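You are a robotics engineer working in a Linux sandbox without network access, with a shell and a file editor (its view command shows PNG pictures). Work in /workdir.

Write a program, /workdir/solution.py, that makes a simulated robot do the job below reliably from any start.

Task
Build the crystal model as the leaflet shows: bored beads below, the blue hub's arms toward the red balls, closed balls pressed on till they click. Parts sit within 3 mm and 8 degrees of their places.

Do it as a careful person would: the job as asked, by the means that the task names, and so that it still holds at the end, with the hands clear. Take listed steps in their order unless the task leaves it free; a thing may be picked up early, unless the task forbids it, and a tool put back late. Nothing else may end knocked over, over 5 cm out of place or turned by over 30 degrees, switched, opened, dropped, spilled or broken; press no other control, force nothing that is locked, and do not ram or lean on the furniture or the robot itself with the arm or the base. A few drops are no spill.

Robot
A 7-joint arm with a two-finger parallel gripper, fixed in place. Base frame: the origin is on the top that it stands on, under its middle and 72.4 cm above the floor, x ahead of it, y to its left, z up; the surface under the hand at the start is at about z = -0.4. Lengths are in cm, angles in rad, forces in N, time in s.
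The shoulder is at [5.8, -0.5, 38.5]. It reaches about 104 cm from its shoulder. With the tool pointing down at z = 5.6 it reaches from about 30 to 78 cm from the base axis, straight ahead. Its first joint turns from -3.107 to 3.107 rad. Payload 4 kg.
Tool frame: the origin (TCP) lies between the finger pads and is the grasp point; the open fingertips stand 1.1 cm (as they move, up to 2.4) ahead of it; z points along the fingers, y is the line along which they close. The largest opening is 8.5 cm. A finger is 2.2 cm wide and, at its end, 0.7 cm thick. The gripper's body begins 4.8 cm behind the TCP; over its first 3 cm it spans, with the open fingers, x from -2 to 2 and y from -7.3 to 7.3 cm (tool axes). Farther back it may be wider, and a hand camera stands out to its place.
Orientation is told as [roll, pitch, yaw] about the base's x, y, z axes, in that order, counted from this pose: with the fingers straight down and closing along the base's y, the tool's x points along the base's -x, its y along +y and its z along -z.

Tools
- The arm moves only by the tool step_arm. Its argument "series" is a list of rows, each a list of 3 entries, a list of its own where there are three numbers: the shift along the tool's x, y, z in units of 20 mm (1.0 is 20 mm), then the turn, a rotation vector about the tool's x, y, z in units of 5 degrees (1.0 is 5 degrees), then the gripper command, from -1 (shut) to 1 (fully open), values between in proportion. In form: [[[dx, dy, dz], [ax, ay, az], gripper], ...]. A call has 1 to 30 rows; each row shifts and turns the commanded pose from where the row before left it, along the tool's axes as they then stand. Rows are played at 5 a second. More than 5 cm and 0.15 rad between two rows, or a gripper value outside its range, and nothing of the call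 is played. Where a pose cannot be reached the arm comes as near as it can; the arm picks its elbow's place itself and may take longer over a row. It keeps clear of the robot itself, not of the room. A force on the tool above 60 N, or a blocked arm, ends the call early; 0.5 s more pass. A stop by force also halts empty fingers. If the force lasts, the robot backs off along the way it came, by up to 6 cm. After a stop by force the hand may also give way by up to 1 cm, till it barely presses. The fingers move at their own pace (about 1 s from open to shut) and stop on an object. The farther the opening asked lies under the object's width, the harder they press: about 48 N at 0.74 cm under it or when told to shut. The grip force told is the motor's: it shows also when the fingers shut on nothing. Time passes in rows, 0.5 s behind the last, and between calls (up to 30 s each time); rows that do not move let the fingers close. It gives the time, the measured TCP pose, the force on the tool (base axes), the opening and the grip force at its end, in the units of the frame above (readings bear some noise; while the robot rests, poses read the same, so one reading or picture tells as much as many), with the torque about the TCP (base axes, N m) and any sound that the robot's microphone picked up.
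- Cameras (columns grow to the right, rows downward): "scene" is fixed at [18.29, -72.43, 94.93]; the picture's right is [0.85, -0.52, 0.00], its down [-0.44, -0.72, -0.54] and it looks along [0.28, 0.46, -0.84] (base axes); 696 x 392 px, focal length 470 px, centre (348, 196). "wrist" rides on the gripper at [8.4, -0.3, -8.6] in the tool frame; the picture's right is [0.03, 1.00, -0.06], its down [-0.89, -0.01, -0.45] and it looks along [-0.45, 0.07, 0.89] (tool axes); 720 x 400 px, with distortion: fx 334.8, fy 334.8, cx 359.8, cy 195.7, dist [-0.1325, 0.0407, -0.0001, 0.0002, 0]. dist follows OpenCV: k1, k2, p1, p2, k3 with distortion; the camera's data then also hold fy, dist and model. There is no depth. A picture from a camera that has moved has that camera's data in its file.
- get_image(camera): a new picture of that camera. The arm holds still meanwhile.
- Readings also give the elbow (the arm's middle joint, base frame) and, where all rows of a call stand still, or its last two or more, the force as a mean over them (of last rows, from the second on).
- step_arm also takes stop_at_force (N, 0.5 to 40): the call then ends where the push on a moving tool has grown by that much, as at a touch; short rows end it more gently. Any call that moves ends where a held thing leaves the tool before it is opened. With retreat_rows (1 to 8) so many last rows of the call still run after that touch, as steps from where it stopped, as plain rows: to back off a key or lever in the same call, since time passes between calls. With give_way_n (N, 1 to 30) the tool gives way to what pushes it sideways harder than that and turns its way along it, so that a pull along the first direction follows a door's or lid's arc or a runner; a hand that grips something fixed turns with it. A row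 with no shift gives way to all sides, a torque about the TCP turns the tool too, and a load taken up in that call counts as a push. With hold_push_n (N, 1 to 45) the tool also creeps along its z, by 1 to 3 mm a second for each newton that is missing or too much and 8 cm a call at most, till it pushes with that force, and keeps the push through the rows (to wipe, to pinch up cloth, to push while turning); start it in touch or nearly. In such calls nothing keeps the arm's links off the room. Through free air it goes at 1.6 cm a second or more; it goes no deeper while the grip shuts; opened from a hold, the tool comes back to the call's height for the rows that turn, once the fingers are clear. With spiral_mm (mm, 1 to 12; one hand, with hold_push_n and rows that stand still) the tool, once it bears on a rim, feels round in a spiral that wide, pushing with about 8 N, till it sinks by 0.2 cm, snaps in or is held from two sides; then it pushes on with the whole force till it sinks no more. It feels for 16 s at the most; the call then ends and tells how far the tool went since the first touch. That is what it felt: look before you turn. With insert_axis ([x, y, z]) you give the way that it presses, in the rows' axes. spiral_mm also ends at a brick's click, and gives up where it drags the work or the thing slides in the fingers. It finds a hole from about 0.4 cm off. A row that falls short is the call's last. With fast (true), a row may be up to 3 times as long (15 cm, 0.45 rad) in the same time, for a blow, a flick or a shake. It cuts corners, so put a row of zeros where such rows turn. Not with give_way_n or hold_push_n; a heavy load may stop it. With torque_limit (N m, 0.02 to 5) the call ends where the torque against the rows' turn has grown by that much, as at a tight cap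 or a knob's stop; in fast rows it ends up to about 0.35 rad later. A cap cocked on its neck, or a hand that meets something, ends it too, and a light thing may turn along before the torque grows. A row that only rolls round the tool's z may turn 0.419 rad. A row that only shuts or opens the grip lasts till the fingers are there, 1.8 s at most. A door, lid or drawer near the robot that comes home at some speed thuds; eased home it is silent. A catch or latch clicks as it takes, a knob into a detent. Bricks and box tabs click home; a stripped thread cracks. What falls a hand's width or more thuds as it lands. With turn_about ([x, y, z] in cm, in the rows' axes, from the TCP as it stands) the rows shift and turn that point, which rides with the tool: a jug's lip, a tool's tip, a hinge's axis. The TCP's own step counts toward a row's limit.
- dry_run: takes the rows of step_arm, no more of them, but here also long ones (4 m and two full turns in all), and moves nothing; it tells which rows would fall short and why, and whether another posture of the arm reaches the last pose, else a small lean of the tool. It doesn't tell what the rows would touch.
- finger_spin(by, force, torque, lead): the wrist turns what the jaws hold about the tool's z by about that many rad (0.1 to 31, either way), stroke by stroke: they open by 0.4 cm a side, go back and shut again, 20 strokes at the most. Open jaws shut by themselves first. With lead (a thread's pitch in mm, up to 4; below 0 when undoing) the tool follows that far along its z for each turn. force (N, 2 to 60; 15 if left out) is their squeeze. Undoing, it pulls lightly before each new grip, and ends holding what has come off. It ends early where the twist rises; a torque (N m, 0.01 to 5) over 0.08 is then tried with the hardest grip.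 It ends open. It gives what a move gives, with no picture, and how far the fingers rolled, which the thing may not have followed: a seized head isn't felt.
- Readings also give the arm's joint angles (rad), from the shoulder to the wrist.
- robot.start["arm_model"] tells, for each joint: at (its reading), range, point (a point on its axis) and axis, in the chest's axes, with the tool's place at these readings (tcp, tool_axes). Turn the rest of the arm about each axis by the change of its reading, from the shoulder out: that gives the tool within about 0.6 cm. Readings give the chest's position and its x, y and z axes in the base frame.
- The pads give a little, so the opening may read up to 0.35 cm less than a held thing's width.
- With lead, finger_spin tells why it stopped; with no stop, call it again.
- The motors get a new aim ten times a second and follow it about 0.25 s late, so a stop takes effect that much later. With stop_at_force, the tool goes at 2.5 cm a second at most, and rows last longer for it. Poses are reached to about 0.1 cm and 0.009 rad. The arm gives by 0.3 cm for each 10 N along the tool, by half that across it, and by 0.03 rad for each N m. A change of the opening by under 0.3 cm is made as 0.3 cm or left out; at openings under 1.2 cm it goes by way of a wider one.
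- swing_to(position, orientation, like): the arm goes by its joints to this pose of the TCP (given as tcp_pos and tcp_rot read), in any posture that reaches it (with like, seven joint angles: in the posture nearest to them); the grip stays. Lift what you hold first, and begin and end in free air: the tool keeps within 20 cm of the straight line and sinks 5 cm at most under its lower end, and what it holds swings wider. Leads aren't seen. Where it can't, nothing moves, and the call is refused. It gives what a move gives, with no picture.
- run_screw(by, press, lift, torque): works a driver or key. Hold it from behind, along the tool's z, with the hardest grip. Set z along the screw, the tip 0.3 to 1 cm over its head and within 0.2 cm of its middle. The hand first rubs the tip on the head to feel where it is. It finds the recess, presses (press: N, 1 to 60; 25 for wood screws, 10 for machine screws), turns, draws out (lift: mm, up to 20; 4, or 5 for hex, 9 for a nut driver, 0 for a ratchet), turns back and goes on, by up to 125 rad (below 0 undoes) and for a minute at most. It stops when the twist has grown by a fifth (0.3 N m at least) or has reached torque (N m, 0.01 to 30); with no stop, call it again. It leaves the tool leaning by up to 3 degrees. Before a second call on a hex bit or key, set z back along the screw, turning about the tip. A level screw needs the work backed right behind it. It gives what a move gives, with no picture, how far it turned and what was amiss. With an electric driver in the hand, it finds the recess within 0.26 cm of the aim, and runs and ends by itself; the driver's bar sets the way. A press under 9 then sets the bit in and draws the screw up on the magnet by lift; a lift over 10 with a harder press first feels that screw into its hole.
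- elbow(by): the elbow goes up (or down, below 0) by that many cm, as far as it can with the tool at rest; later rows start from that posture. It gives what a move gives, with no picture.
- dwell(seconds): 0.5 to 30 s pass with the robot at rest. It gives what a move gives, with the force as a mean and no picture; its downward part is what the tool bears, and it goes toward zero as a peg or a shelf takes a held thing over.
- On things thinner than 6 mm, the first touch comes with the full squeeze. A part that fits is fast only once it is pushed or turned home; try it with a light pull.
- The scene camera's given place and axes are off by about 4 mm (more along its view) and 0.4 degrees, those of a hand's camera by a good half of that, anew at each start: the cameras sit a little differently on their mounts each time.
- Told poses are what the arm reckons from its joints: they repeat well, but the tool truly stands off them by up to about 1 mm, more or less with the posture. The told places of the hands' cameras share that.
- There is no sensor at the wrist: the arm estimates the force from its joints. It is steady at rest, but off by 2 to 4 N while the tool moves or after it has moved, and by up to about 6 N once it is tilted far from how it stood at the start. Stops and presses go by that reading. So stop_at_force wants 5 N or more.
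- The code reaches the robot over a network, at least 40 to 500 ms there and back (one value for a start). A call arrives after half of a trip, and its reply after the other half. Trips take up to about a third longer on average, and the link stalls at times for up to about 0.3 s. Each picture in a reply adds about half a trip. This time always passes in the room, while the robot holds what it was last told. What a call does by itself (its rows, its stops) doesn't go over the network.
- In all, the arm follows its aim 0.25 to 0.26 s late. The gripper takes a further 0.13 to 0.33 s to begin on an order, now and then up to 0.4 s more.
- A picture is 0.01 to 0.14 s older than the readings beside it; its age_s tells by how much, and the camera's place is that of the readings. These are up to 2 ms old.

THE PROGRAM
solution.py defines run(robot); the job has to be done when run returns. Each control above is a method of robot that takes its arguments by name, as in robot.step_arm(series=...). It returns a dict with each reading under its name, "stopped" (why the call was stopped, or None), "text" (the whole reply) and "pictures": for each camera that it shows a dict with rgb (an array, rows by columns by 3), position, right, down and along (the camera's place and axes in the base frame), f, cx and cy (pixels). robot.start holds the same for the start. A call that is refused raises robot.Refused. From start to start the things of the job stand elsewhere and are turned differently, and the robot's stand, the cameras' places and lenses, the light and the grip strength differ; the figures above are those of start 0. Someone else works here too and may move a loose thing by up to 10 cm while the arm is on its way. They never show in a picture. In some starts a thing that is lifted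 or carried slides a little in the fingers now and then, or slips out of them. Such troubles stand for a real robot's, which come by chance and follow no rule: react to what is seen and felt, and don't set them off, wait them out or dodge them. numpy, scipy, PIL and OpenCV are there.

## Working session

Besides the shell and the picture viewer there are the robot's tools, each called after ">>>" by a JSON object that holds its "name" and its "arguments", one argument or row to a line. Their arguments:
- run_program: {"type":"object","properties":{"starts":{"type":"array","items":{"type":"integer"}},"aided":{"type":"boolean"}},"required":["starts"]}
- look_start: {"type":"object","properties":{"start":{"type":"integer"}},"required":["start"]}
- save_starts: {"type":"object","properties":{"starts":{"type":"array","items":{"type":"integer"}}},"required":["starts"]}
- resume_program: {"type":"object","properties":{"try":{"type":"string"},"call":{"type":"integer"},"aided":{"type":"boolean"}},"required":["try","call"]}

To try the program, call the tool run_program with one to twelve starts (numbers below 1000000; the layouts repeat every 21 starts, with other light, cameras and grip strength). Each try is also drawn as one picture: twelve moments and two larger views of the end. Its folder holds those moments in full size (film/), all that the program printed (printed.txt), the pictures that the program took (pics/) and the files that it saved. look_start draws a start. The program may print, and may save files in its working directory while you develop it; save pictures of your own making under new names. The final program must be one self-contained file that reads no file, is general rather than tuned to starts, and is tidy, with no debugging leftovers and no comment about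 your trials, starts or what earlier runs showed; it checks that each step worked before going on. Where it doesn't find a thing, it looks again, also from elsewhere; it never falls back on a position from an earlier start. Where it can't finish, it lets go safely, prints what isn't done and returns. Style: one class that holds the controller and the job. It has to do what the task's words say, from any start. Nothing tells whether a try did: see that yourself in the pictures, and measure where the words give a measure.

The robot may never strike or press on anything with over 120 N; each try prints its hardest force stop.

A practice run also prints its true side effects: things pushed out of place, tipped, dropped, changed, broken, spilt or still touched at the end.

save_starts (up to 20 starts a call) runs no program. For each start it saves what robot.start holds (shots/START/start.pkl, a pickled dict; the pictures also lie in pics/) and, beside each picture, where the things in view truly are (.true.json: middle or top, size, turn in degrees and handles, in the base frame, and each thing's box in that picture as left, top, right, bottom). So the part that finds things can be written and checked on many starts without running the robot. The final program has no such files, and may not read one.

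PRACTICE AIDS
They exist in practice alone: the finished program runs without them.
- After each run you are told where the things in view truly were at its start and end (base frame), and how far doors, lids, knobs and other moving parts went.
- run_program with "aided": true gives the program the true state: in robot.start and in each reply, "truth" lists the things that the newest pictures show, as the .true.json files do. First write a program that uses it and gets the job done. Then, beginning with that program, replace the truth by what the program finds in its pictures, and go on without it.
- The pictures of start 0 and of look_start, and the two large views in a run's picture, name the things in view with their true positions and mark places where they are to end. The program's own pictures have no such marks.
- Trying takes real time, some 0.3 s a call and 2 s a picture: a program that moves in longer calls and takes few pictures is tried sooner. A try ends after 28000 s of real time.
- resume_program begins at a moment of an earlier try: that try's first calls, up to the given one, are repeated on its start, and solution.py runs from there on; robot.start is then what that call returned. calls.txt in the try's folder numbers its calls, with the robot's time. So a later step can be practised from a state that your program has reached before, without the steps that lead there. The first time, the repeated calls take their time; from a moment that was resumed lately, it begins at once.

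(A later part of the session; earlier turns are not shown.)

View /workdir/v/m.png

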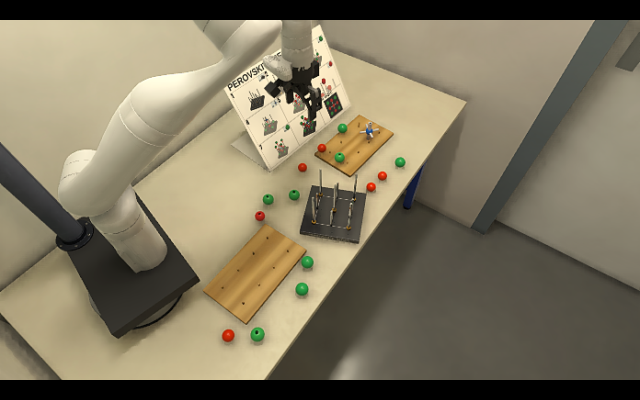

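```bash
cd /workdir && wc -l src/*.py && cat build.sh sm.sh br.sh lg.sh stub.py
```

```text
  131 src/a_head.py
  233 src/b_vision.py
  324 src/c_find.py
  197 src/d_arm.py
  790 src/e_builder.py
 1675 total
cat /workdir/src/*.py > /workdir/core.py
#!/bin/sh
# summary of a run's log
grep -E "^ *(PUT|PRINT|END|> restage|> search|> make_room|> press_with|> inspect.*True|Trace|\w*Error|HUB)|^ {0,3}!!|heard': '[^s]|STOP.*(blocked|left|above|slip)|elbow" runs/$1/log.txt | sed 's/^ *//' | cut -c1-${2:-150}
#!/bin/sh
# br.sh NNN : a very brief summary of all tries of one run
for d in runs/$1_*; do echo "== $(basename $d) fingertips $(grep -c '> press_with' $d/log.txt) $(grep -h 'END' $d/log.txt)"
sh sm.sh $(basename $d) 130 | grep -vE "elbow|HUB|fingertips|inspect|END|is built" | sed 's/  */ /g; s/err \[[^]]*\]//; s/PUT.*tilt/ ->/; s/> restage/R/' | uniq | tr '\n' ';' | cut -c1-${2:-900}; echo; done
#!/bin/sh
# lg.sh RUN FROM TO : the log between two call numbers
awk -v a="#$2" -v b="#$3" '$1==a{on=1} on{print} $1==b{exit}' runs/$1/log.txt | grep -E '^ *(#|>|<|!!|[A-Z])' | grep -vE '> (measure_load|track_base|settle|stance|next_part|hover)|< hover|img' | sed 's/^ *//; s/, / /g; s/STOP stopped in/STOP/' | cut -c1-${4:-135}
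import sys
sys.path.insert(0,'/workdir')
import dev
def run(robot):
    dev.main(robot)
```

```bash
cd /workdir && cat src/a_head.py src/d_arm.py
```

```text
"""Builds the perovskite cell: threads the beads and the hub, then clicks the closed balls on.

Lengths are in cm and angles in rad. Heights of things count from the table top.
"""
from contextlib import suppress
from itertools import combinations, islice, product
from types import SimpleNamespace as Record

import cv2
import numpy as np
from numpy.linalg import norm
from scipy.optimize import least_squares
from scipy.spatial.transform import Rotation

UP, LEVEL = np.array([0.0, 0.0, 1.0]), np.array([1.0, 1.0, 0.0])

# The kit.
RADIUS = {"red": 1.5, "green": 1.7, "blue": 1.25}
FLAT = 0.12
STEADY_TILTS = [0.2, 1.28, 1.8]  # Set down at other tilts, a ball is apt to roll.
HUB_HALF, HUB_ARM, ARM_RADIUS = 3.58, 3.32, 0.35
SLEEVE_RADIUS, SLEEVE_FLAT = 0.6, np.pi / 8
PLATE_HALF, PLATE_TOP, ROD_RADIUS = 8.5, 1.8, 0.3
CENTRE = (0, 0)
CORNERS = [(5, 5), (-5, 5), (-5, -5), (5, -5)]
SIDES = [(5, 0), (0, 5), (-5, 0), (0, -5)]
LOW, MIDDLE, HIGH = 4.4, 9.4, 14.4
TIP = {rod: MIDDLE if rod in SIDES else HIGH for rod in [CENTRE] + CORNERS + SIDES}
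BOARD_HALF, BOARD_TOP = (12.5, 7.5), 1.2
PEGS = list(product((-9, -3, 3, 9), (-3.6, 3.6)))
LEAFLET_WIDTH, LEAFLET_LENGTH, LEAFLET_SLOPE = 42.0, 30.0, 1.08

# The leaflet's steps: colour, kind, rod, final height of the part's middle.
PLACES = [(colour, kind, rod, height) for colour, kind, rods, height in [
    ("red", "bead", [CENTRE], LOW),
    ("green", "bead", CORNERS, LOW),
    ("blue", "hub", [CENTRE], MIDDLE),
    ("red", "ball", SIDES, MIDDLE),
    ("red", "ball", [CENTRE], HIGH),
    ("green", "ball", CORNERS, HIGH),
] for rod in rods]

# The robot.
TOOL_DOWN = np.diag([-1.0, 1.0, -1.0])
SHOULDER = np.array([6.0, 0.0, 38.5])
UPPER_ARM, FOREARM, HAND_LENGTH, FULL_GAP = 42.1, 31.4, 31.0, 8.5
SHUT_TIPS = np.array([0.0, 0.0, 2.4])
ROW_SHIFT, ROW_TURN = 4.0, 0.135

# How far ahead of the TCP a part is held, and how high above the hub's middle.
GRIP_DEPTH, SLEEVE_GRIP = 1.15, 2.75
# A bead is let go when its rod's tip is this far behind the TCP; it slides the rest of the way.
THROAT = 4.5
# How far the fingers stand off a part's width to take it and to let it go on a rod.
OPENING, RELEASE = 1.4, 0.8
# The sides that a part is looked at from, counted from the one that faces away from the robot.
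AROUND = (2.4, 0.9, -0.9, -2.4)
TRIES = 12


# ---------------------------------------------------------------- geometry

def unit(v):
    v = np.asarray(v, float)
    return v / np.maximum(norm(v, axis=-1, keepdims=True), 1e-12)


def wrap(a, period=2 * np.pi):
    return (a + period / 2) % period - period / 2


def angle(a, b):
    return np.arccos(np.clip(np.sum(unit(a) * unit(b), axis=-1), -1, 1))


def heading(a):
    """The level unit vector at this angle from the base's x."""
    return np.stack([np.cos(a), np.sin(a), np.zeros(np.shape(a))], axis=-1)


def bearing(v):
    return np.arctan2(v[..., 1], v[..., 0])


def turn(vector):
    return Rotation.from_rotvec(vector).as_matrix()


def turn_vector(matrix):
    return Rotation.from_matrix(matrix).as_rotvec()


def shortest_turn(a, b):
    """The rotation vector that takes direction a to direction b."""
    return unit(np.cross(a, b)) * angle(a, b)[..., None]


def across(axis):
    """Two unit vectors square to the axis and to each other."""
    first = unit(np.cross(axis, [0.3137, 0.9492, 0.0251]))
    return first, np.cross(axis, first)


def circle(axis, count):
    """Unit vectors evenly round an axis, or round each of several."""
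    first, second = across(axis)
    a = np.arange(count)[:, None] * 2 * np.pi / count
    return np.cos(a) * first[..., None, :] + np.sin(a) * second[..., None, :]


def globe(count):
    """Unit vectors spread evenly over all directions."""
    k = np.arange(count) + 0.5
    z = 1 - 2 * k / count
    return heading(k * np.pi * (3 - 5 ** 0.5)) * np.sqrt(1 - z * z)[:, None] + z[:, None] * UP


def climb(score, start, steps, halvings=5):
    """Pattern search for the highest score; score takes a stack of parameter rows."""
    best, steps = np.array(start, float), np.array(steps, float)
    moves = np.array([m for m in product((0, -1, 1), repeat=len(best)) if np.abs(m).sum() <= 2])
    for _ in range(60):
        scores = score(best + moves * steps)
        k = int(np.argmax(scores))
        best = best + moves[k] * steps
        if k == 0:
            steps, halvings = steps / 2, halvings - 1
            if halvings < 0:
                break
    return best, float(scores[k])


# ---------------------------------------------------------------- the arm and the hand

def finger_joint(gap):
    """Where a finger hangs on its inner link (y, z in the tool frame); its tip is 4.5 ahead."""
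    y = gap / 2 + 0.75
    return y, np.sqrt(5.72 ** 2 - (y - 1.27) ** 2) - 7.8


def hand_spheres(gap, camera):
    """The hand as rows of x, y, z and radius in the tool frame; the fingers come first."""
    def bar(start, end, count, radius, xs):
        return [(x, *spot, radius) for spot in np.linspace(start, end, count) for x in xs]

    y, z = finger_joint(gap)
    crank = np.arcsin(3.73 / 5.72) - np.arcsin((y - 1.27) / 5.72) - 0.1
    knuckle = (3.06 + 3.25 * np.cos(crank), -8.4 + 3.25 * np.sin(crank))
    finger = np.array(
        bar((y - 0.4, z + 4.17), (y - 0.4, z + 1.0), 8, 0.38, (-0.76, -0.25, 0.25, 0.76))
        + bar((y + 0.15, z + 3.5), (y + 0.15, z + 0.6), 6, 0.43, (-0.4, 0.4))
        + bar((y + 0.8, z - 0.2), (y + 0.8, z - 0.2), 1, 0.65, (-0.7, 0.7))
        + bar((y + 1.75, z - 0.55), knuckle, 8, 0.65, (-0.75, 0.0, 0.75))
        + bar((y, z), (1.27, -7.8), 8, 0.65, (-1.35, -0.45, 0.45, 1.35))
        + bar((3.3, -8.3), (5.0, -8.0), 2, 1.3, (0.0,)))
    body = (bar((-1.5, -5.95), (1.5, -5.95), 5, 0.95, (-0.8, 0.0, 0.8))
            + bar((-2.2, -8.3), (2.2, -8.3), 3, 2.1, (0.0,))
            + [(*(2.6 * heading(a))[:2], -11.3, 1.3) for a in np.arange(12) * np.pi / 6]
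            + bar((0, -13.8), (0, -25.0), 6, 4.0, (0.0,))
            + bar((0, -28.0), (0, -HAND_LENGTH), 2, 5.5, (0.0,))
            + [(-4.3, b, c, 1.35) for b, c in product((-0.9, 0.9), (-9.3, -11.1))]
            + bar((-3.2, -15.2), (3.2, -15.2), 4, 1.7, (4.6, 6.3))
            + [(5.2, camera[1], -11.4, 1.3), (camera[0], camera[1], camera[2] - 1.4, 2.2)])
    return np.vstack([finger, finger * [1, -1, 1, 1], body])


def hide(view, spheres):
    """Marks what these spheres cover as out of sight."""
    offsets = spheres[:, :3] - view.position
    ahead = unit(offsets) @ view.axes[2] > 0.45
    rims = spheres[ahead, None, :3] + circle(unit(offsets[ahead]), 10) * spheres[ahead, None, 3:]
    for outline in project(view, rims):
        cv2.fillPoly(view.free, [np.round(outline).astype(np.int32)], 0)


def part_spheres(colour, centre, frame):
    """A part as rows of x, y, z and radius."""
    rows = [(0, 0, 0, RADIUS[colour])]
    if colour == "blue":
        rows += [(*(r * heading(k * np.pi / 2)), ARM_RADIUS) for k in range(4) for r in (1.5, 2, 2.5, 3)]
        rows += [(0, 0, way * z, SLEEVE_RADIUS) for way in (-1, 1) for z in (1.6, 2.3, 3)]
    rows = np.array(rows, float)
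    return np.c_[centre + rows[:, :3] @ frame.T, rows[:, 3]]


def carried(spheres, positions, frames):
    """Spheres of the tool frame at each of several tool poses."""
    centres = positions[..., None, :] + spheres[:, :3] @ np.swapaxes(frames, -1, -2)
    return np.concatenate([centres, np.broadcast_to(spheres[:, 3:], centres[..., :1].shape)], axis=-1)


def wrist_and_elbow(position, frame):
    """The wrist and the raised elbow, counted from the shoulder."""
    wrist = position - HAND_LENGTH * frame[..., 2] - SHOULDER
    span = norm(wrist, axis=-1)
    rise = np.arcsin(wrist[..., 2] / span) + np.arccos(np.clip(
        (UPPER_ARM ** 2 + span ** 2 - FOREARM ** 2) / (2 * UPPER_ARM * span), -1, 1))
    return wrist, UPPER_ARM * (np.cos(rise)[..., None] * unit(wrist * LEVEL) + np.sin(rise)[..., None] * UP)


def spin_of(position, frame):
    """The tool's turn about its z, counted from 'camera away from the robot'."""
    x = (turn(shortest_turn(frame[..., 2], -UP)) @ frame)[..., 0]
    return wrap(bearing(x) - bearing(wrist_and_elbow(position, frame)[0]))


def reachable(position, frame, slack=0.0):
    """Whether the arm takes these tool poses, elbow up, with its joints well inside their ranges."""
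    wrist, elbow = wrist_and_elbow(position, frame)
    side, hinge = unit(np.cross(UP, wrist)), unit(np.cross(wrist - elbow, frame[..., 2]))
    bend, roll = angle(wrist - elbow, frame[..., 2]), angle(side, hinge)
    spin = np.abs(spin_of(position, frame))
    last = angle(np.where((roll < np.pi / 2)[..., None], -hinge, hinge), frame[..., 1])
    plain_wrist = (bend > 0.3) & (roll < 1.2 + slack) & (last < 2.75 + slack)
    straight_wrist = (np.abs(np.sum(side * frame[..., 2], axis=-1)) < 0.2 + slack) & (spin < 1.7 + slack)
    return ((norm(wrist[..., :2], axis=-1) > 26 - 5 * slack) & (norm(wrist, axis=-1) < 72 + 5 * slack)
            & (bend < 1.85 + slack) & (spin < 2.75 + slack) & (plain_wrist | straight_wrist))


def straight_path(start, end, stride):
    """Positions and frames from just after one tool pose to another, along a line."""
    twist = turn_vector(end[1] @ start[1].T)
    count = int(max(norm(end[0] - start[0]) / stride, norm(twist) / ROW_TURN)) + 1
    shares = np.arange(1, count + 1)[:, None] / count
    return start[0] + shares * (end[0] - start[0]), turn(shares * twist) @ start[1]


def sweeping_path(start, end, stride):
    """Like straight_path, but round the robot and without winding up the last joint."""
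    def coordinates(position, frame):
        wrist = wrist_and_elbow(position, frame)[0]
        lean = turn(-bearing(wrist) * UP) @ shortest_turn(-UP, frame[:, 2])
        return np.r_[bearing(wrist), norm(wrist[:2]), position[2], spin_of(position, frame), lean]

    def poses(shares):
        c = first + shares[:, None] * (last - first)
        frames = turn(c[:, :1] * UP) @ turn(c[:, 4:]) @ turn((c[:, 3:4] + np.pi) * UP) @ TOOL_DOWN
        arc = np.clip(abs(last[0] - first[0]), 0.01, 2.5)
        chord = np.sin(arc) / (np.sin(arc - shares * arc) / first[1] + np.sin(shares * arc) / last[1])
        radii = np.maximum(chord, min(first[1], last[1], 32))
        positions = SHOULDER + radii[:, None] * heading(c[:, 0]) + HAND_LENGTH * frames[..., 2]
        return positions * LEVEL + c[:, 2:3] * UP, frames

    first, last, fine = coordinates(*start), coordinates(*end), np.linspace(0, 1, 60)
    positions, frames = poses(fine)
    twists = norm(turn_vector(frames[1:] @ np.swapaxes(frames[:-1], 1, 2)), axis=1)
    steps = np.maximum(norm(np.diff(positions, axis=0), axis=1), twists * ROW_SHIFT / ROW_TURN) / stride
    effort = np.r_[0, np.cumsum(steps + 1e-9)]
    return poses(np.interp(np.linspace(0, effort[-1], int(effort[-1]) + 2)[1:], effort, fine))


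def approach(position, frame):
    """The way out from a grasp on the table: the pose itself, a little higher, and well back."""
    return [(position, frame), (position + UP, frame), (position + UP - 5 * frame[..., 2], frame)]


def tool_frames(yaws, pitches, twists):
    """Tool frames for all these angles (in degrees) about the vertical, the closing line and the tool's z."""
    angles = np.array(list(product(yaws, pitches, twists)), float)
    angles = angles[(angles[:, 1] != 0) | (angles[:, 2] == 0)]
    return Rotation.from_euler("ZYZ", angles, degrees=True).as_matrix() @ TOOL_DOWN


VIEW_FRAMES = tool_frames(range(0, 360, 20), range(0, 61, 12), range(0, 360, 20))
# A grasp may sit higher on the part, or farther back along the fingers.
GRIP_SHIFTS = [(0.0, 0.0), (0.2, 0.0), (0.45, 0.0), (0.7, 0.0), (0.15, 0.3), (0.15, 0.6)]
YAWS, LEANS = np.arange(0, 360, 7.5), (0, -8, 8, -16, 16)
ALL_GRASPS = tool_frames(YAWS, range(-64, 65, 8), range(-30, 31, 15))


def box_distance(points, middle, frame, half):
    outside = np.abs((points - middle) @ frame) - half
    return norm(np.maximum(outside, 0), axis=-1) + np.minimum(outside.max(axis=-1), 0)


def gaps_to(blocks, spheres, limit=4.0):
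    """How far each sphere is from the nearest block, up to the limit. Blocks are boxes with rounded edges."""
    x, y, z, radii = rows = np.ascontiguousarray(spheres.reshape(-1, 4).T)
    gaps = np.full(len(x), limit)
    for middle, frame, half, rounding in blocks:
        extent = np.abs(frame) @ half + rounding + limit
        near = np.flatnonzero((z - radii < middle[2] + extent[2]) & (np.abs(x - middle[0]) - radii < extent[0])
                              & (np.abs(y - middle[1]) - radii < extent[1]))
        if len(near):
            distance = box_distance(rows[:3, near].T, middle, frame, half) - rounding - radii[near]
            gaps[near] = np.minimum(gaps[near], distance)
    return gaps.reshape(spheres.shape[:-1])


def upright_block(foot, height, half=(0, 0), rounding=0.0, yaw=0.0):
    return np.asarray(foot) + height / 2 * UP, turn(yaw * UP), np.r_[half, height / 2], rounding


def ball_blocks(spheres):
    return [(row[:3], np.eye(3), np.zeros(3), row[3]) for row in spheres]


ROBOT_STAND = [
    upright_block((1.5, 4.5, 6.5), 4.2, half=(10.5, 17.5), rounding=1.0),
    upright_block((6, 0, 10), 30, rounding=6.5),
    upright_block((-6, 16.5, 10), 90, rounding=4.0),
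] + [upright_block((0, 0, -2), 9, half=(11.3, 3), yaw=k * np.pi / 6) for k in range(6)]


def strip_of(spots):
    """The middle of the strip that the spots lie in, and its direction away from the robot."""
    middle = np.mean(spots, axis=0)
    along = np.linalg.svd((spots - middle) * LEVEL, full_matrices=False)[2][0]
    return middle, along * np.sign(along @ middle)


def walls_round(spots):
    """Directions and distances where walls may stand: past the strip's ends and on the robot's other side."""
    middle, along = strip_of(spots)
    back = np.cross(UP, along) * -np.sign(np.cross(UP, along) @ middle)
    return [(along, max(spots @ along) + 18), (-along, max(18 - min(spots @ along), 12)), (back, 22)]


def roomiest(costs, gaps_of, least):
    """Yields the candidates that have the least gap, cheapest first; crowding counts as cost."""
    order = np.argsort(costs)[:np.isfinite(costs).sum()]
    for first in range(0, len(order), 160):
        batch = order[first:first + 160]
        gaps = gaps_of(batch)
        crowding = 0.02 * np.exp(-2 * np.maximum(gaps, 0)).sum(axis=1) - np.minimum(gaps.min(axis=1), 1)
        for k in np.argsort(costs[batch] + crowding):
            if gaps[k].min() > least:
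                yield batch[k]
```

```bash
cd /workdir && sed -n 1,420p src/e_builder.py
```

```text
# ---------------------------------------------------------------- the job

class CrystalBuilder:
    """The controller and the job. A step that fails raises RuntimeError and is tried anew."""

    def __init__(self, robot):
        self.robot, self.reading = robot, robot.start
        self.aim, self.arrival, self.gap, self.clicked = self.pose(), None, FULL_GAP, False
        pictures, (position, frame) = robot.start["pictures"], self.aim
        self.gains = {name: [white_gains(picture)] for name, picture in pictures.items()}
        self.camera = (pictures["wrist"]["position"] - position) @ frame
        self.sight = np.asarray(pictures["wrist"]["along"]) @ frame
        self.mount, self.view, self.setbacks = np.zeros(7), None, 0
        self.table, self.base, self.leaflet, self.boards, self.walls = 0.0, None, None, [], []
        self.parts, self.built, self.held, self.spots = [], [], None, None

    # ------------------------------------------------------------ moving

    def pose(self):
        frame = Rotation.from_euler("xyz", self.reading["tcp_rot"]).as_matrix() @ TOOL_DOWN
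        return np.array(self.reading["tcp_pos"], float), frame

    def rows(self, poses):
        rows, (here, facing) = [], self.aim
        for position, frame in poses:
            shift, twist = (position - here) @ facing, np.degrees(turn_vector(facing.T @ frame))
            rows.append([(shift / 2).tolist(), (twist / 5).tolist(), 2 * self.gap / FULL_GAP - 1])
            here, facing = position, frame
        return rows

    def follow(self, path, **options):
        """Plays a path and tells whether it ran to its end. The aim tracks the commanded pose."""
        poses = list(zip(*path))
        for first in range(0, len(poses), 30):
            chunk = poses[first:first + 30]
            self.reading, self.view = self.robot.step_arm(series=self.rows(chunk), **options), None
            (goal, facing), (position, frame) = chunk[-1], self.pose()
            twist, stopped = turn_vector(frame @ facing.T), bool(self.reading["stopped"])
            if stopped:
                way = unit(goal - self.aim[0])
                goal = goal + way * ((position - goal) @ way)
            trust = 1.0 if norm(position - goal) > 0.8 or norm(twist) > 0.05 else 0.25
            self.aim = goal + trust * (position - goal), turn(trust * twist) @ facing
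            self.clicked |= any(sound in str(self.reading.get("heard")) for sound in ("snap", "click"))
            self.check_load()
            if stopped:
                return False
        return True

    def move(self, position, frame=None, stride=2.5, **options):
        goal = position, self.aim[1] if frame is None else frame
        return self.follow(straight_path(self.aim, goal, stride), **options)

    def grip(self, gap):
        self.gap = float(min(gap, FULL_GAP))
        self.move(*self.aim)

    def rise(self, height=HIGH + 6):
        """Straight up to this height, or out of the model."""
        self.move(self.aim[0] * LEVEL + max(self.aim[0][2], self.table + height) * UP)

    def route(self, goal):
        """Paths that lead to the goal clear of everything, no higher than they must be; or None."""
        for height in (0, 10, 15, 20, 24, 28, 32, 36, 42):
            start, end = ((p + max(self.table + height - p[2], 0) * UP, f) for p, f in (self.aim, goal))
            sweep = sweeping_path(start, end, 1.5)
            easy = reachable(*sweep, slack=0.25)
            if not easy[np.argmax(easy):].all() or self.gaps(*sweep).min() < 2.2:
                continue
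            if all(self.gaps(*straight_path(low, high, 1.0)).min() > min(self.gaps(*low).min() - 0.3, 0.3)
                   for low, high in ((self.aim, start), (goal, end))):
                rise, sink = ([straight_path(a, b, 3.0)] if norm(a[0] - b[0]) > 0 else []
                              for a, b in ((self.aim, start), (end, goal)))
                return rise + [sweeping_path(start, end, ROW_SHIFT)] + sink
        return None

    def travel(self, goal, onward=()):
        """Goes to the goal if there is a way, and if the arm can go on from there through more poses."""
        paths = self.route(goal)
        if paths is None:
            return False
        droop = (SHOULDER + wrist_and_elbow(*self.aim)[1] - self.reading["elbow"])[2]
        if droop > 2.5:
            self.reading = self.robot.elbow(by=min(float(droop), 30.0))
        poses = [pose for path in paths for pose in list(zip(*path))[::-len(path[0]) // 8][::-1]]
        if self.robot.dry_run(series=self.rows(poses + list(onward))).get("would fall short"):
            return False
        self.arrival = None
        if not all(self.follow(path) for path in paths):
            raise RuntimeError("the arm was stopped on its way")
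        self.arrival = goal
        return True

    def carry_low(self, goal):
        """Goes toward the goal at a small height while the way is free: a part that slips there bounces less."""
        height = max(self.aim[0][2], self.table + 10) * UP
        positions, frames = sweeping_path(*((p * LEVEL + height, f) for p, f in (self.aim, goal)), 1.5)
        free = reachable(positions, frames, slack=0.2) & (self.gaps(positions, frames).min(axis=1) > 2.4)
        last = np.argmin(free) - 1
        if last > 3:
            self.travel((positions[last], frames[last]))

    def unwind(self):
        """Rises over the leaflet's height and turns the last joint back from the end of its range."""
        self.rise(LEAFLET_LENGTH + 3)
        wound = self.reading["joint angles"][6]
        self.move(self.aim[0], turn((np.clip(wound, -1.5, 1.5) - wound) * UP) @ self.aim[1])

    # ------------------------------------------------------------ the room

    def place_of(self, rod, height):
        return placed(self.base, [(*rod, height)])[0]

    def blocks(self, without=None):
        """Everything the hand has to keep clear of."""
        blocks, arm = list(ROBOT_STAND), self.arm_spheres(*self.aim)
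        for way, distance in self.walls:
            distance = max(distance, max(arm[:, :3] @ way + arm[:, 3]) + 3)
            blocks.append(upright_block(way * (distance + 50), 200, half=(50, 200), yaw=bearing(way)))
        if self.base is None:
            return blocks + [upright_block(-UP, LEAFLET_LENGTH * np.sin(LEAFLET_SLOPE), half=(200, 200))]
        for board in self.boards:
            blocks.append(upright_block(board[:3], BOARD_TOP, np.add(BOARD_HALF, 0.25), yaw=board[3]))
            blocks += [upright_block(foot, 3.1, rounding=0.4) for foot in placed(board, [(*p, 0) for p in PEGS])]
        if self.leaflet:
            foot, half_width = self.leaflet
            frame = turn(foot[3] * UP) @ turn([LEAFLET_SLOPE, 0, 0])
            half = np.array([half_width, LEAFLET_LENGTH / 2, 9.0])
            blocks.append((foot[:3] + frame @ (half * [0, 1, -1]), frame, half, 0.8))
        # Where a ball has rolled up against something, that thing can't reach any farther.
        balls = np.reshape([(*p.centre, RADIUS[p.colour]) for p in self.parts if len(p.sightings) > 1], (-1, 4))
        blocks = [(*block[:3], block[3] + gaps_to([block], balls, limit=0.0).min(initial=0)) for block in blocks]
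        blocks.append(upright_block((self.table - 50) * UP, 50, half=(200, 200)))
        blocks.append(upright_block(self.base[:3], PLATE_TOP, (PLATE_HALF + 0.1,) * 2, yaw=self.base[3]))
        for rod, tip in TIP.items():
            blocks.append(upright_block(self.place_of(rod, 0), tip - 0.2, rounding=ROD_RADIUS))
        for colour, rod, height in self.built:
            blocks += ball_blocks(part_spheres(colour, self.place_of(rod, height), turn(self.base[3] * UP)))
        for part in self.parts:
            if part is not without:
                blocks += ball_blocks(part_spheres(part.colour, part.centre, part.frame))
        return blocks

    def arm_spheres(self, positions, frames, gap=None):
        """Hand and forearm at these poses: the hand as it is now, or empty and opened to a gap."""
        spheres = hand_spheres(self.reading["finger_gap"] if gap is None else gap, self.camera)
        if self.held and gap is None:
            spheres = np.vstack([spheres, part_spheres(self.held.colour, self.held.centre, self.held.frame)])
        wrist, elbow = wrist_and_elbow(positions, frames)
        forearm = SHOULDER + np.moveaxis(np.linspace(wrist, elbow, 7), 0, -2)
        return np.concatenate([carried(spheres, positions, frames), np.insert(forearm, 3, 5.5, axis=-1)], axis=-2)

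    def gaps(self, positions, frames, gap=None, without=None):
        return gaps_to(self.blocks(without), self.arm_spheres(positions, frames, gap))

    def in_line_of_sight(self, eyes, target, without=None, thinnest=1.1):
        way = eyes - target
        steps = np.minimum(np.arange(3.0, 45.0, 1.0)[:, None], norm(way, axis=-1)[..., None, None])
        spheres = np.insert(target + steps * unit(way)[..., None, :], 3, 0.0, axis=-1)
        solid = [block for block in self.blocks(without) if block[3] + block[2].min() > thinnest / 2]
        return gaps_to(solid, spheres, limit=1.0).min(axis=-1) > 0.5

    # ------------------------------------------------------------ looking

    def picture(self, camera="wrist"):
        picture = self.robot.get_image(camera=camera)["pictures"][camera]
        if self.spots is None:
            self.gains[camera].append(white_gains(picture))
        view = make_view(picture, np.median(self.gains[camera], axis=0))
        if camera == "wrist":
            correct_mount(view, self.mount)
            hide(view, carried(hand_spheres(self.reading["finger_gap"], self.camera), *self.pose()))
        return view

    def look(self):
        self.view = self.picture()
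        if self.base is not None:
            self.notice(self.view)
        return self.view

    def look_at(self, target, side, slant, distance):
        """Takes a picture from about this side (a bearing) and slant from above; None if there is no way."""
        side, frames = side + 0.4 * np.sin(2 * self.setbacks), np.tile(VIEW_FRAMES, (3, 1, 1))
        distances = distance * np.repeat([1.0, 1.25, 1.6], len(VIEW_FRAMES))
        eyes = target - distances[:, None] * (frames @ self.sight)
        positions = eyes - frames @ self.camera
        costs = (angle(eyes - target, np.cos(slant) * UP + np.sin(slant) * heading(side))
                 + 0.2 * angle(frames[..., 2], -UP) + 0.6 * distances / distance
                 + 0.04 * np.abs(spin_of(positions, frames) - spin_of(*self.aim)))
        costs[~reachable(positions, frames)] = np.inf
        if self.gap < FULL_GAP and not self.held and self.gaps(*self.aim, FULL_GAP).min() > 1:
            self.grip(FULL_GAP)
        choices = (k for k in roomiest(costs, lambda k: self.gaps(positions[k], frames[k]), 2.6)
                   if self.base is None or self.in_line_of_sight(eyes[k], target))
        if any(self.travel((positions[k], frames[k])) for k in islice(choices, 0, 24, 3)):
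            return self.look()
        return None

    def loose_sightings(self, view, rim):
        """Balls in the picture whose sizes fit their lying on the table or a board."""
        sightings = [seen for colour in RADIUS for seen in find_spheres(view, colour)]
        return [seen for seen in sightings if seen.rim > (0.3 if seen.colour == "blue" else rim)
                and abs(seen.centre[2] - self.table - 3) < 2.2 + 0.06 * seen.distance]

    def notice(self, view):
        """Brings the list of loose parts up to date with a picture."""
        sightings = self.loose_sightings(view, 0.4)
        threaded = [(colour, rod, height) for colour, _, rod, height in PLACES if height == LOW] + self.built
        seated = [(colour, self.place_of(rod, height)) for colour, rod, height in threaded]
        unmatched = list(seated)
        for part in list(self.parts):
            near = [s for s in sightings if s.colour == part.colour and miss(s, part.centre) < 1.2]
            if near:
                seen = min(near, key=lambda s: miss(s, part.centre))
                sightings = [s for s in sightings if s is not seen]
                add_sighting(part, seen)
                if any(norm(part.centre - place) < 1.2 for _, place in seated):
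                    self.forget(part)
            elif self.has_gone(view, part):
                self.forget(part)
            else:
                unmatched.append((part.colour, part.centre))
        for seen in (s for s in sightings if self.wanted(s.colour)):
            known = any(colour == seen.colour and norm(np.cross(centre - seen.centre, seen.ray)) < 1.2
                        for colour, centre in unmatched)
            if not known and seen.distance < 60 and self.in_line_of_sight(view.position, seen.centre):
                self.parts.append(new_part(seen.colour, seen.centre, rolled=self.spots is not None))
                add_sighting(self.parts[-1], seen)
        for first, second in combinations(self.parts, 2):
            if first.colour == second.colour and norm(first.centre - second.centre) < 2.0:
                self.forget(min(first, second, key=lambda part: (part.seen_from is view.position, len(part.sightings))))

    def wanted(self, colour):
        return sum(place[0] == colour for place in PLACES[len(self.built):])

    def forget(self, part):
        self.parts = [other for other in self.parts if other is not part]

    def has_gone(self, view, part):
        disc = part.centre + 0.7 * circle(unit(part.centre - view.position), 8)
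        return (norm(part.centre - view.position) < 60 and in_sight(view, disc).all()
                and sample(view.masks[part.colour], project(view, disc)).mean() < 0.2
                and self.in_line_of_sight(view.position, part.centre, part, thinnest=0.0))

    def scene_spots(self):
        """Rough places of the balls that the fixed camera shows."""
        view = self.picture("scene")
        return [at_height(view, seen.ray, self.table + 2) for seen in self.loose_sightings(view, 0.55)]

    def sweep(self, spots, turned):
        """Pictures of the whole strip that these spots lie in, each from another side."""
        middle, along = strip_of(spots)
        reach = (spots - middle) @ along
        stations = np.linspace(reach.min() + 2, reach.max() - 2, 7)
        for station, side, slant in zip(stations, (3.1, 4.4, 5.5, 1.2, 2.4, 4.2, 3.1), (0.5, 0.7, 0.2) * 3):
            view = self.look_at(middle + station * along, bearing(along) + side + turned, slant, 42)
            if view:
                yield view

    def survey(self):
        """Calibrates the hand camera and finds the table, the base, the boards, the leaflet and the parts."""
        self.unwind()
        views = []
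        for turned in (0.0, 1.0, -1.0):
            spots = np.array(self.scene_spots())
            if len(spots) < 5:
                spots = 50 * heading(np.array([-1.0, 0.0, 1.0]) + 0.5 * turned)
            else:
                self.walls = walls_round(spots)
            views += self.sweep(spots, turned)
            balls = self.calibrate_camera(views)
            if not balls:
                continue
            base, self.leaflet = find_base(views, self.table), find_leaflet(views, self.table)
            self.boards = find_boards(views, self.table, spots_among(balls, self.table))
            if base is not None and (turned < 0 or self.leaflet and len(self.boards) == 2):
                break
        else:
            raise RuntimeError("the base was not found")
        self.base = base
        self.list_parts(views)
        # Only close views from all round tell a shift of the camera from a turn.
        ball = max(balls, key=lambda b: min(norm(b - base[:3]), 25) - abs(norm(b - SHOULDER * LEVEL) - 48))
        views += filter(None, [self.look_at(ball, bearing(ball) + side, 0.55, 19) for side in AROUND])
        self.calibrate_camera(views)
        for pose in self.boards + [self.base]:
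            pose[2] = self.table
        places = self.list_parts(views)
        self.spots, self.walls = spots_among([*places, SHOULDER], self.table), walls_round(places)

    def list_parts(self, views):
        """Begins the list of loose parts anew; gives the places of those that several views show."""
        self.parts = []
        for view in views:
            self.notice(view)
        return np.array([part.centre for part in self.parts if len(part.sightings) > 1])

    def calibrate_camera(self, views):
        """Makes the views agree on the balls, finds the table under them and gives their places."""
        groups = self.agreed_balls(views)
        if len(groups) < 5:
            return []
        self.mount = calibrate(groups)
        for view in views:
            correct_mount(view, self.mount)
        groups = self.agreed_balls(views)
        self.table = table_height(groups)
        return [centre_of(group) for group in groups]

    def agreed_balls(self, views):
        sightings = [s for view in views for s in self.loose_sightings(view, 0.65) if s.colour != "blue"]
        return [group for group in group_sightings(sightings) if len(group) > 1]

    def search(self, colour):
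        """Looks for parts that are not on the list: where the fixed camera shows one, then everywhere."""
        def count():
            return sum(part.colour == colour for part in self.parts)

        known = count()
        for spot in self.scene_spots():
            if all(norm(spot - part.centre) > 3.5 for part in self.parts):
                self.look_at(spot, bearing(-spot), 0.3, 30)
        for turned in (0.0, 1.5):
            if count() <= known:
                any(count() > known for _ in self.sweep(self.spots, turned))
        return count() > known

    def inspect(self, part, for_hole=False):
        """Looks at a part from several sides, till it is well placed and, from low down, shows a hole."""
        side = bearing(part.centre - SHOULDER)
        around = [(turned, 1.25 if for_hole else 0.6) for turned in np.roll(AROUND, -1)]
        for turned, slant in [(0.0, 0.5)] * for_hole + around:
            self.look_at(part.centre, side + turned, slant, 21)
            if not any(other is part for other in self.parts):
                raise RuntimeError("a part is not where it was")
            if well_seen(part) and (part.hole is not None or not for_hole):
                break
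        part.examined |= for_hole
        if not well_seen(part):
            self.forget(part)
            raise RuntimeError("a part does not show well enough")

    def track_base(self, views):
        """Fits the base anew, since it slides easily; if it isn't where it was, finds it again."""
        pose, share = fit_base(views, self.base, self.built)
        if share > 0.3 and norm(pose[:3] - self.base[:3]) < 1:
            self.base = np.r_[pose[:2], 0.7 * self.base[2] + 0.3 * pose[2], pose[3]]
            return
        old, self.base = self.base, None
        try:
            views = [self.look_at(old[:3], bearing(old) + side, 0.4, 44) for side in (-1.5, 0.0, 1.5)]
            pose = find_base([view for view in views if view], self.table)
            if pose is not None:
                old = np.r_[pose[:3], old[3] + wrap(pose[3] - old[3], np.pi / 2)]
        finally:
            self.base = old
        raise RuntimeError("the base has moved")

    # ------------------------------------------------------------ handling parts

    def check_load(self):
        if self.held and self.reading["finger_gap"] < grip_width(self.held.colour) - 0.7:
            opening, self.held = grip_width(self.held.colour) + RELEASE, None
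            self.grip(opening)
            raise RuntimeError("a part slipped out of the fingers")

    def measure_load(self, view):
        """Sees where the held part sits in the fingers now."""
        (position, frame), held = self.pose(), self.held
        expected = position + frame @ held.centre
        seen = sphere_near(view, held.colour, expected)
        if seen is None:
            seen = min(find_spheres(view, held.colour), key=lambda s: norm(s.centre - expected), default=None)
        if seen is None or norm(seen.centre - expected) > 3:
            return
        if held.colour == "blue":
            sleeve = frame @ held.frame[:, 2]
            slide = (meet(np.array([expected, seen.centre]), np.array([sleeve, seen.ray])) - expected) @ sleeve
            held.centre = held.centre + (abs(slide) > 0.4) * slide * held.frame[:, 2]
        else:
            held.centre = (seen.centre - position) @ frame

    def grasps(self, part, frames, then=np.eye(3)):
        """Yields grasps (position, frame), best first, that stay clear of the table when turned afterwards."""
        target, width, off_flats = part.centre, grip_width(part.colour), np.zeros(len(frames))
        if part.colour == "blue":
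            frames = frames[np.abs(frames[:, 2, 1]) < 0.01]
            off_flats = np.abs(wrap(bearing(frames[..., 1]) - SLEEVE_FLAT, np.pi / 4))
            frames, target = part.frame @ frames, target + SLEEVE_GRIP * part.frame[:, 2]
        lifts, setbacks = np.repeat(GRIP_SHIFTS, len(frames), axis=0).T
        frames, off_flats = np.tile(frames, (len(GRIP_SHIFTS), 1, 1)), np.tile(off_flats, len(GRIP_SHIFTS))
        positions = target + lifts[:, None] * UP - (GRIP_DEPTH + setbacks[:, None]) * frames[..., 2]
        costs = (angle(frames[..., 2], -UP) ** 2 + angle(frames[..., 2] @ then.T, -UP) ** 2 + off_flats
                 + 2 * (lifts + setbacks) + 1.5 * np.abs(frames[:, 2, 1]) + 0.03 * np.abs(spin_of(positions, frames)))
        costs += sum(2 * (angle(frames[..., 0], frame[:, 0]) < 0.9) for frame in part.balked)
        hand = hand_spheres(width, self.camera)
        lowest = np.min((then @ frames)[:, 2] @ hand[:, :3].T - hand[:, 3], axis=1)
        lowest += (positions - part.centre) @ then[2] + resting_height(part.colour)
        costs[~reachable(positions, frames) | (lowest < 0.03)] = np.inf

        def room(k):
            return np.hstack([self.gaps(positions[k], frames[k], width + OPENING),
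                              self.gaps(positions[k], frames[k], width, part)[:, :len(hand)]])

        for k in roomiest(costs, room, 0.2):
            _, low, back = approach(positions[k], frames[k])
            way, others = straight_path(low, back, 1.0), self.blocks(part)
            load = part_spheres(part.colour, (part.centre - positions[k]) @ frames[k], frames[k].T @ part.frame)
            at_rest = gaps_to(others, carried(load, positions[k], frames[k])).min()
            if (self.gaps(*way, width + OPENING).min() > 0.25 and reachable(*back, slack=0.1)
                    and gaps_to(others, carried(load, *way)).min() > min(at_rest, 0) - 0.1):
                yield positions[k], frames[k]

    def pick(self, part, grasps):
        """Takes the part with the first grasp that the arm can get to; tells whether there was one."""
        width, planned, blank = grip_width(part.colour), part.centre, part.hole is None
        for position, frame in islice(grasps, 8):
            poses = approach(position, frame)
```

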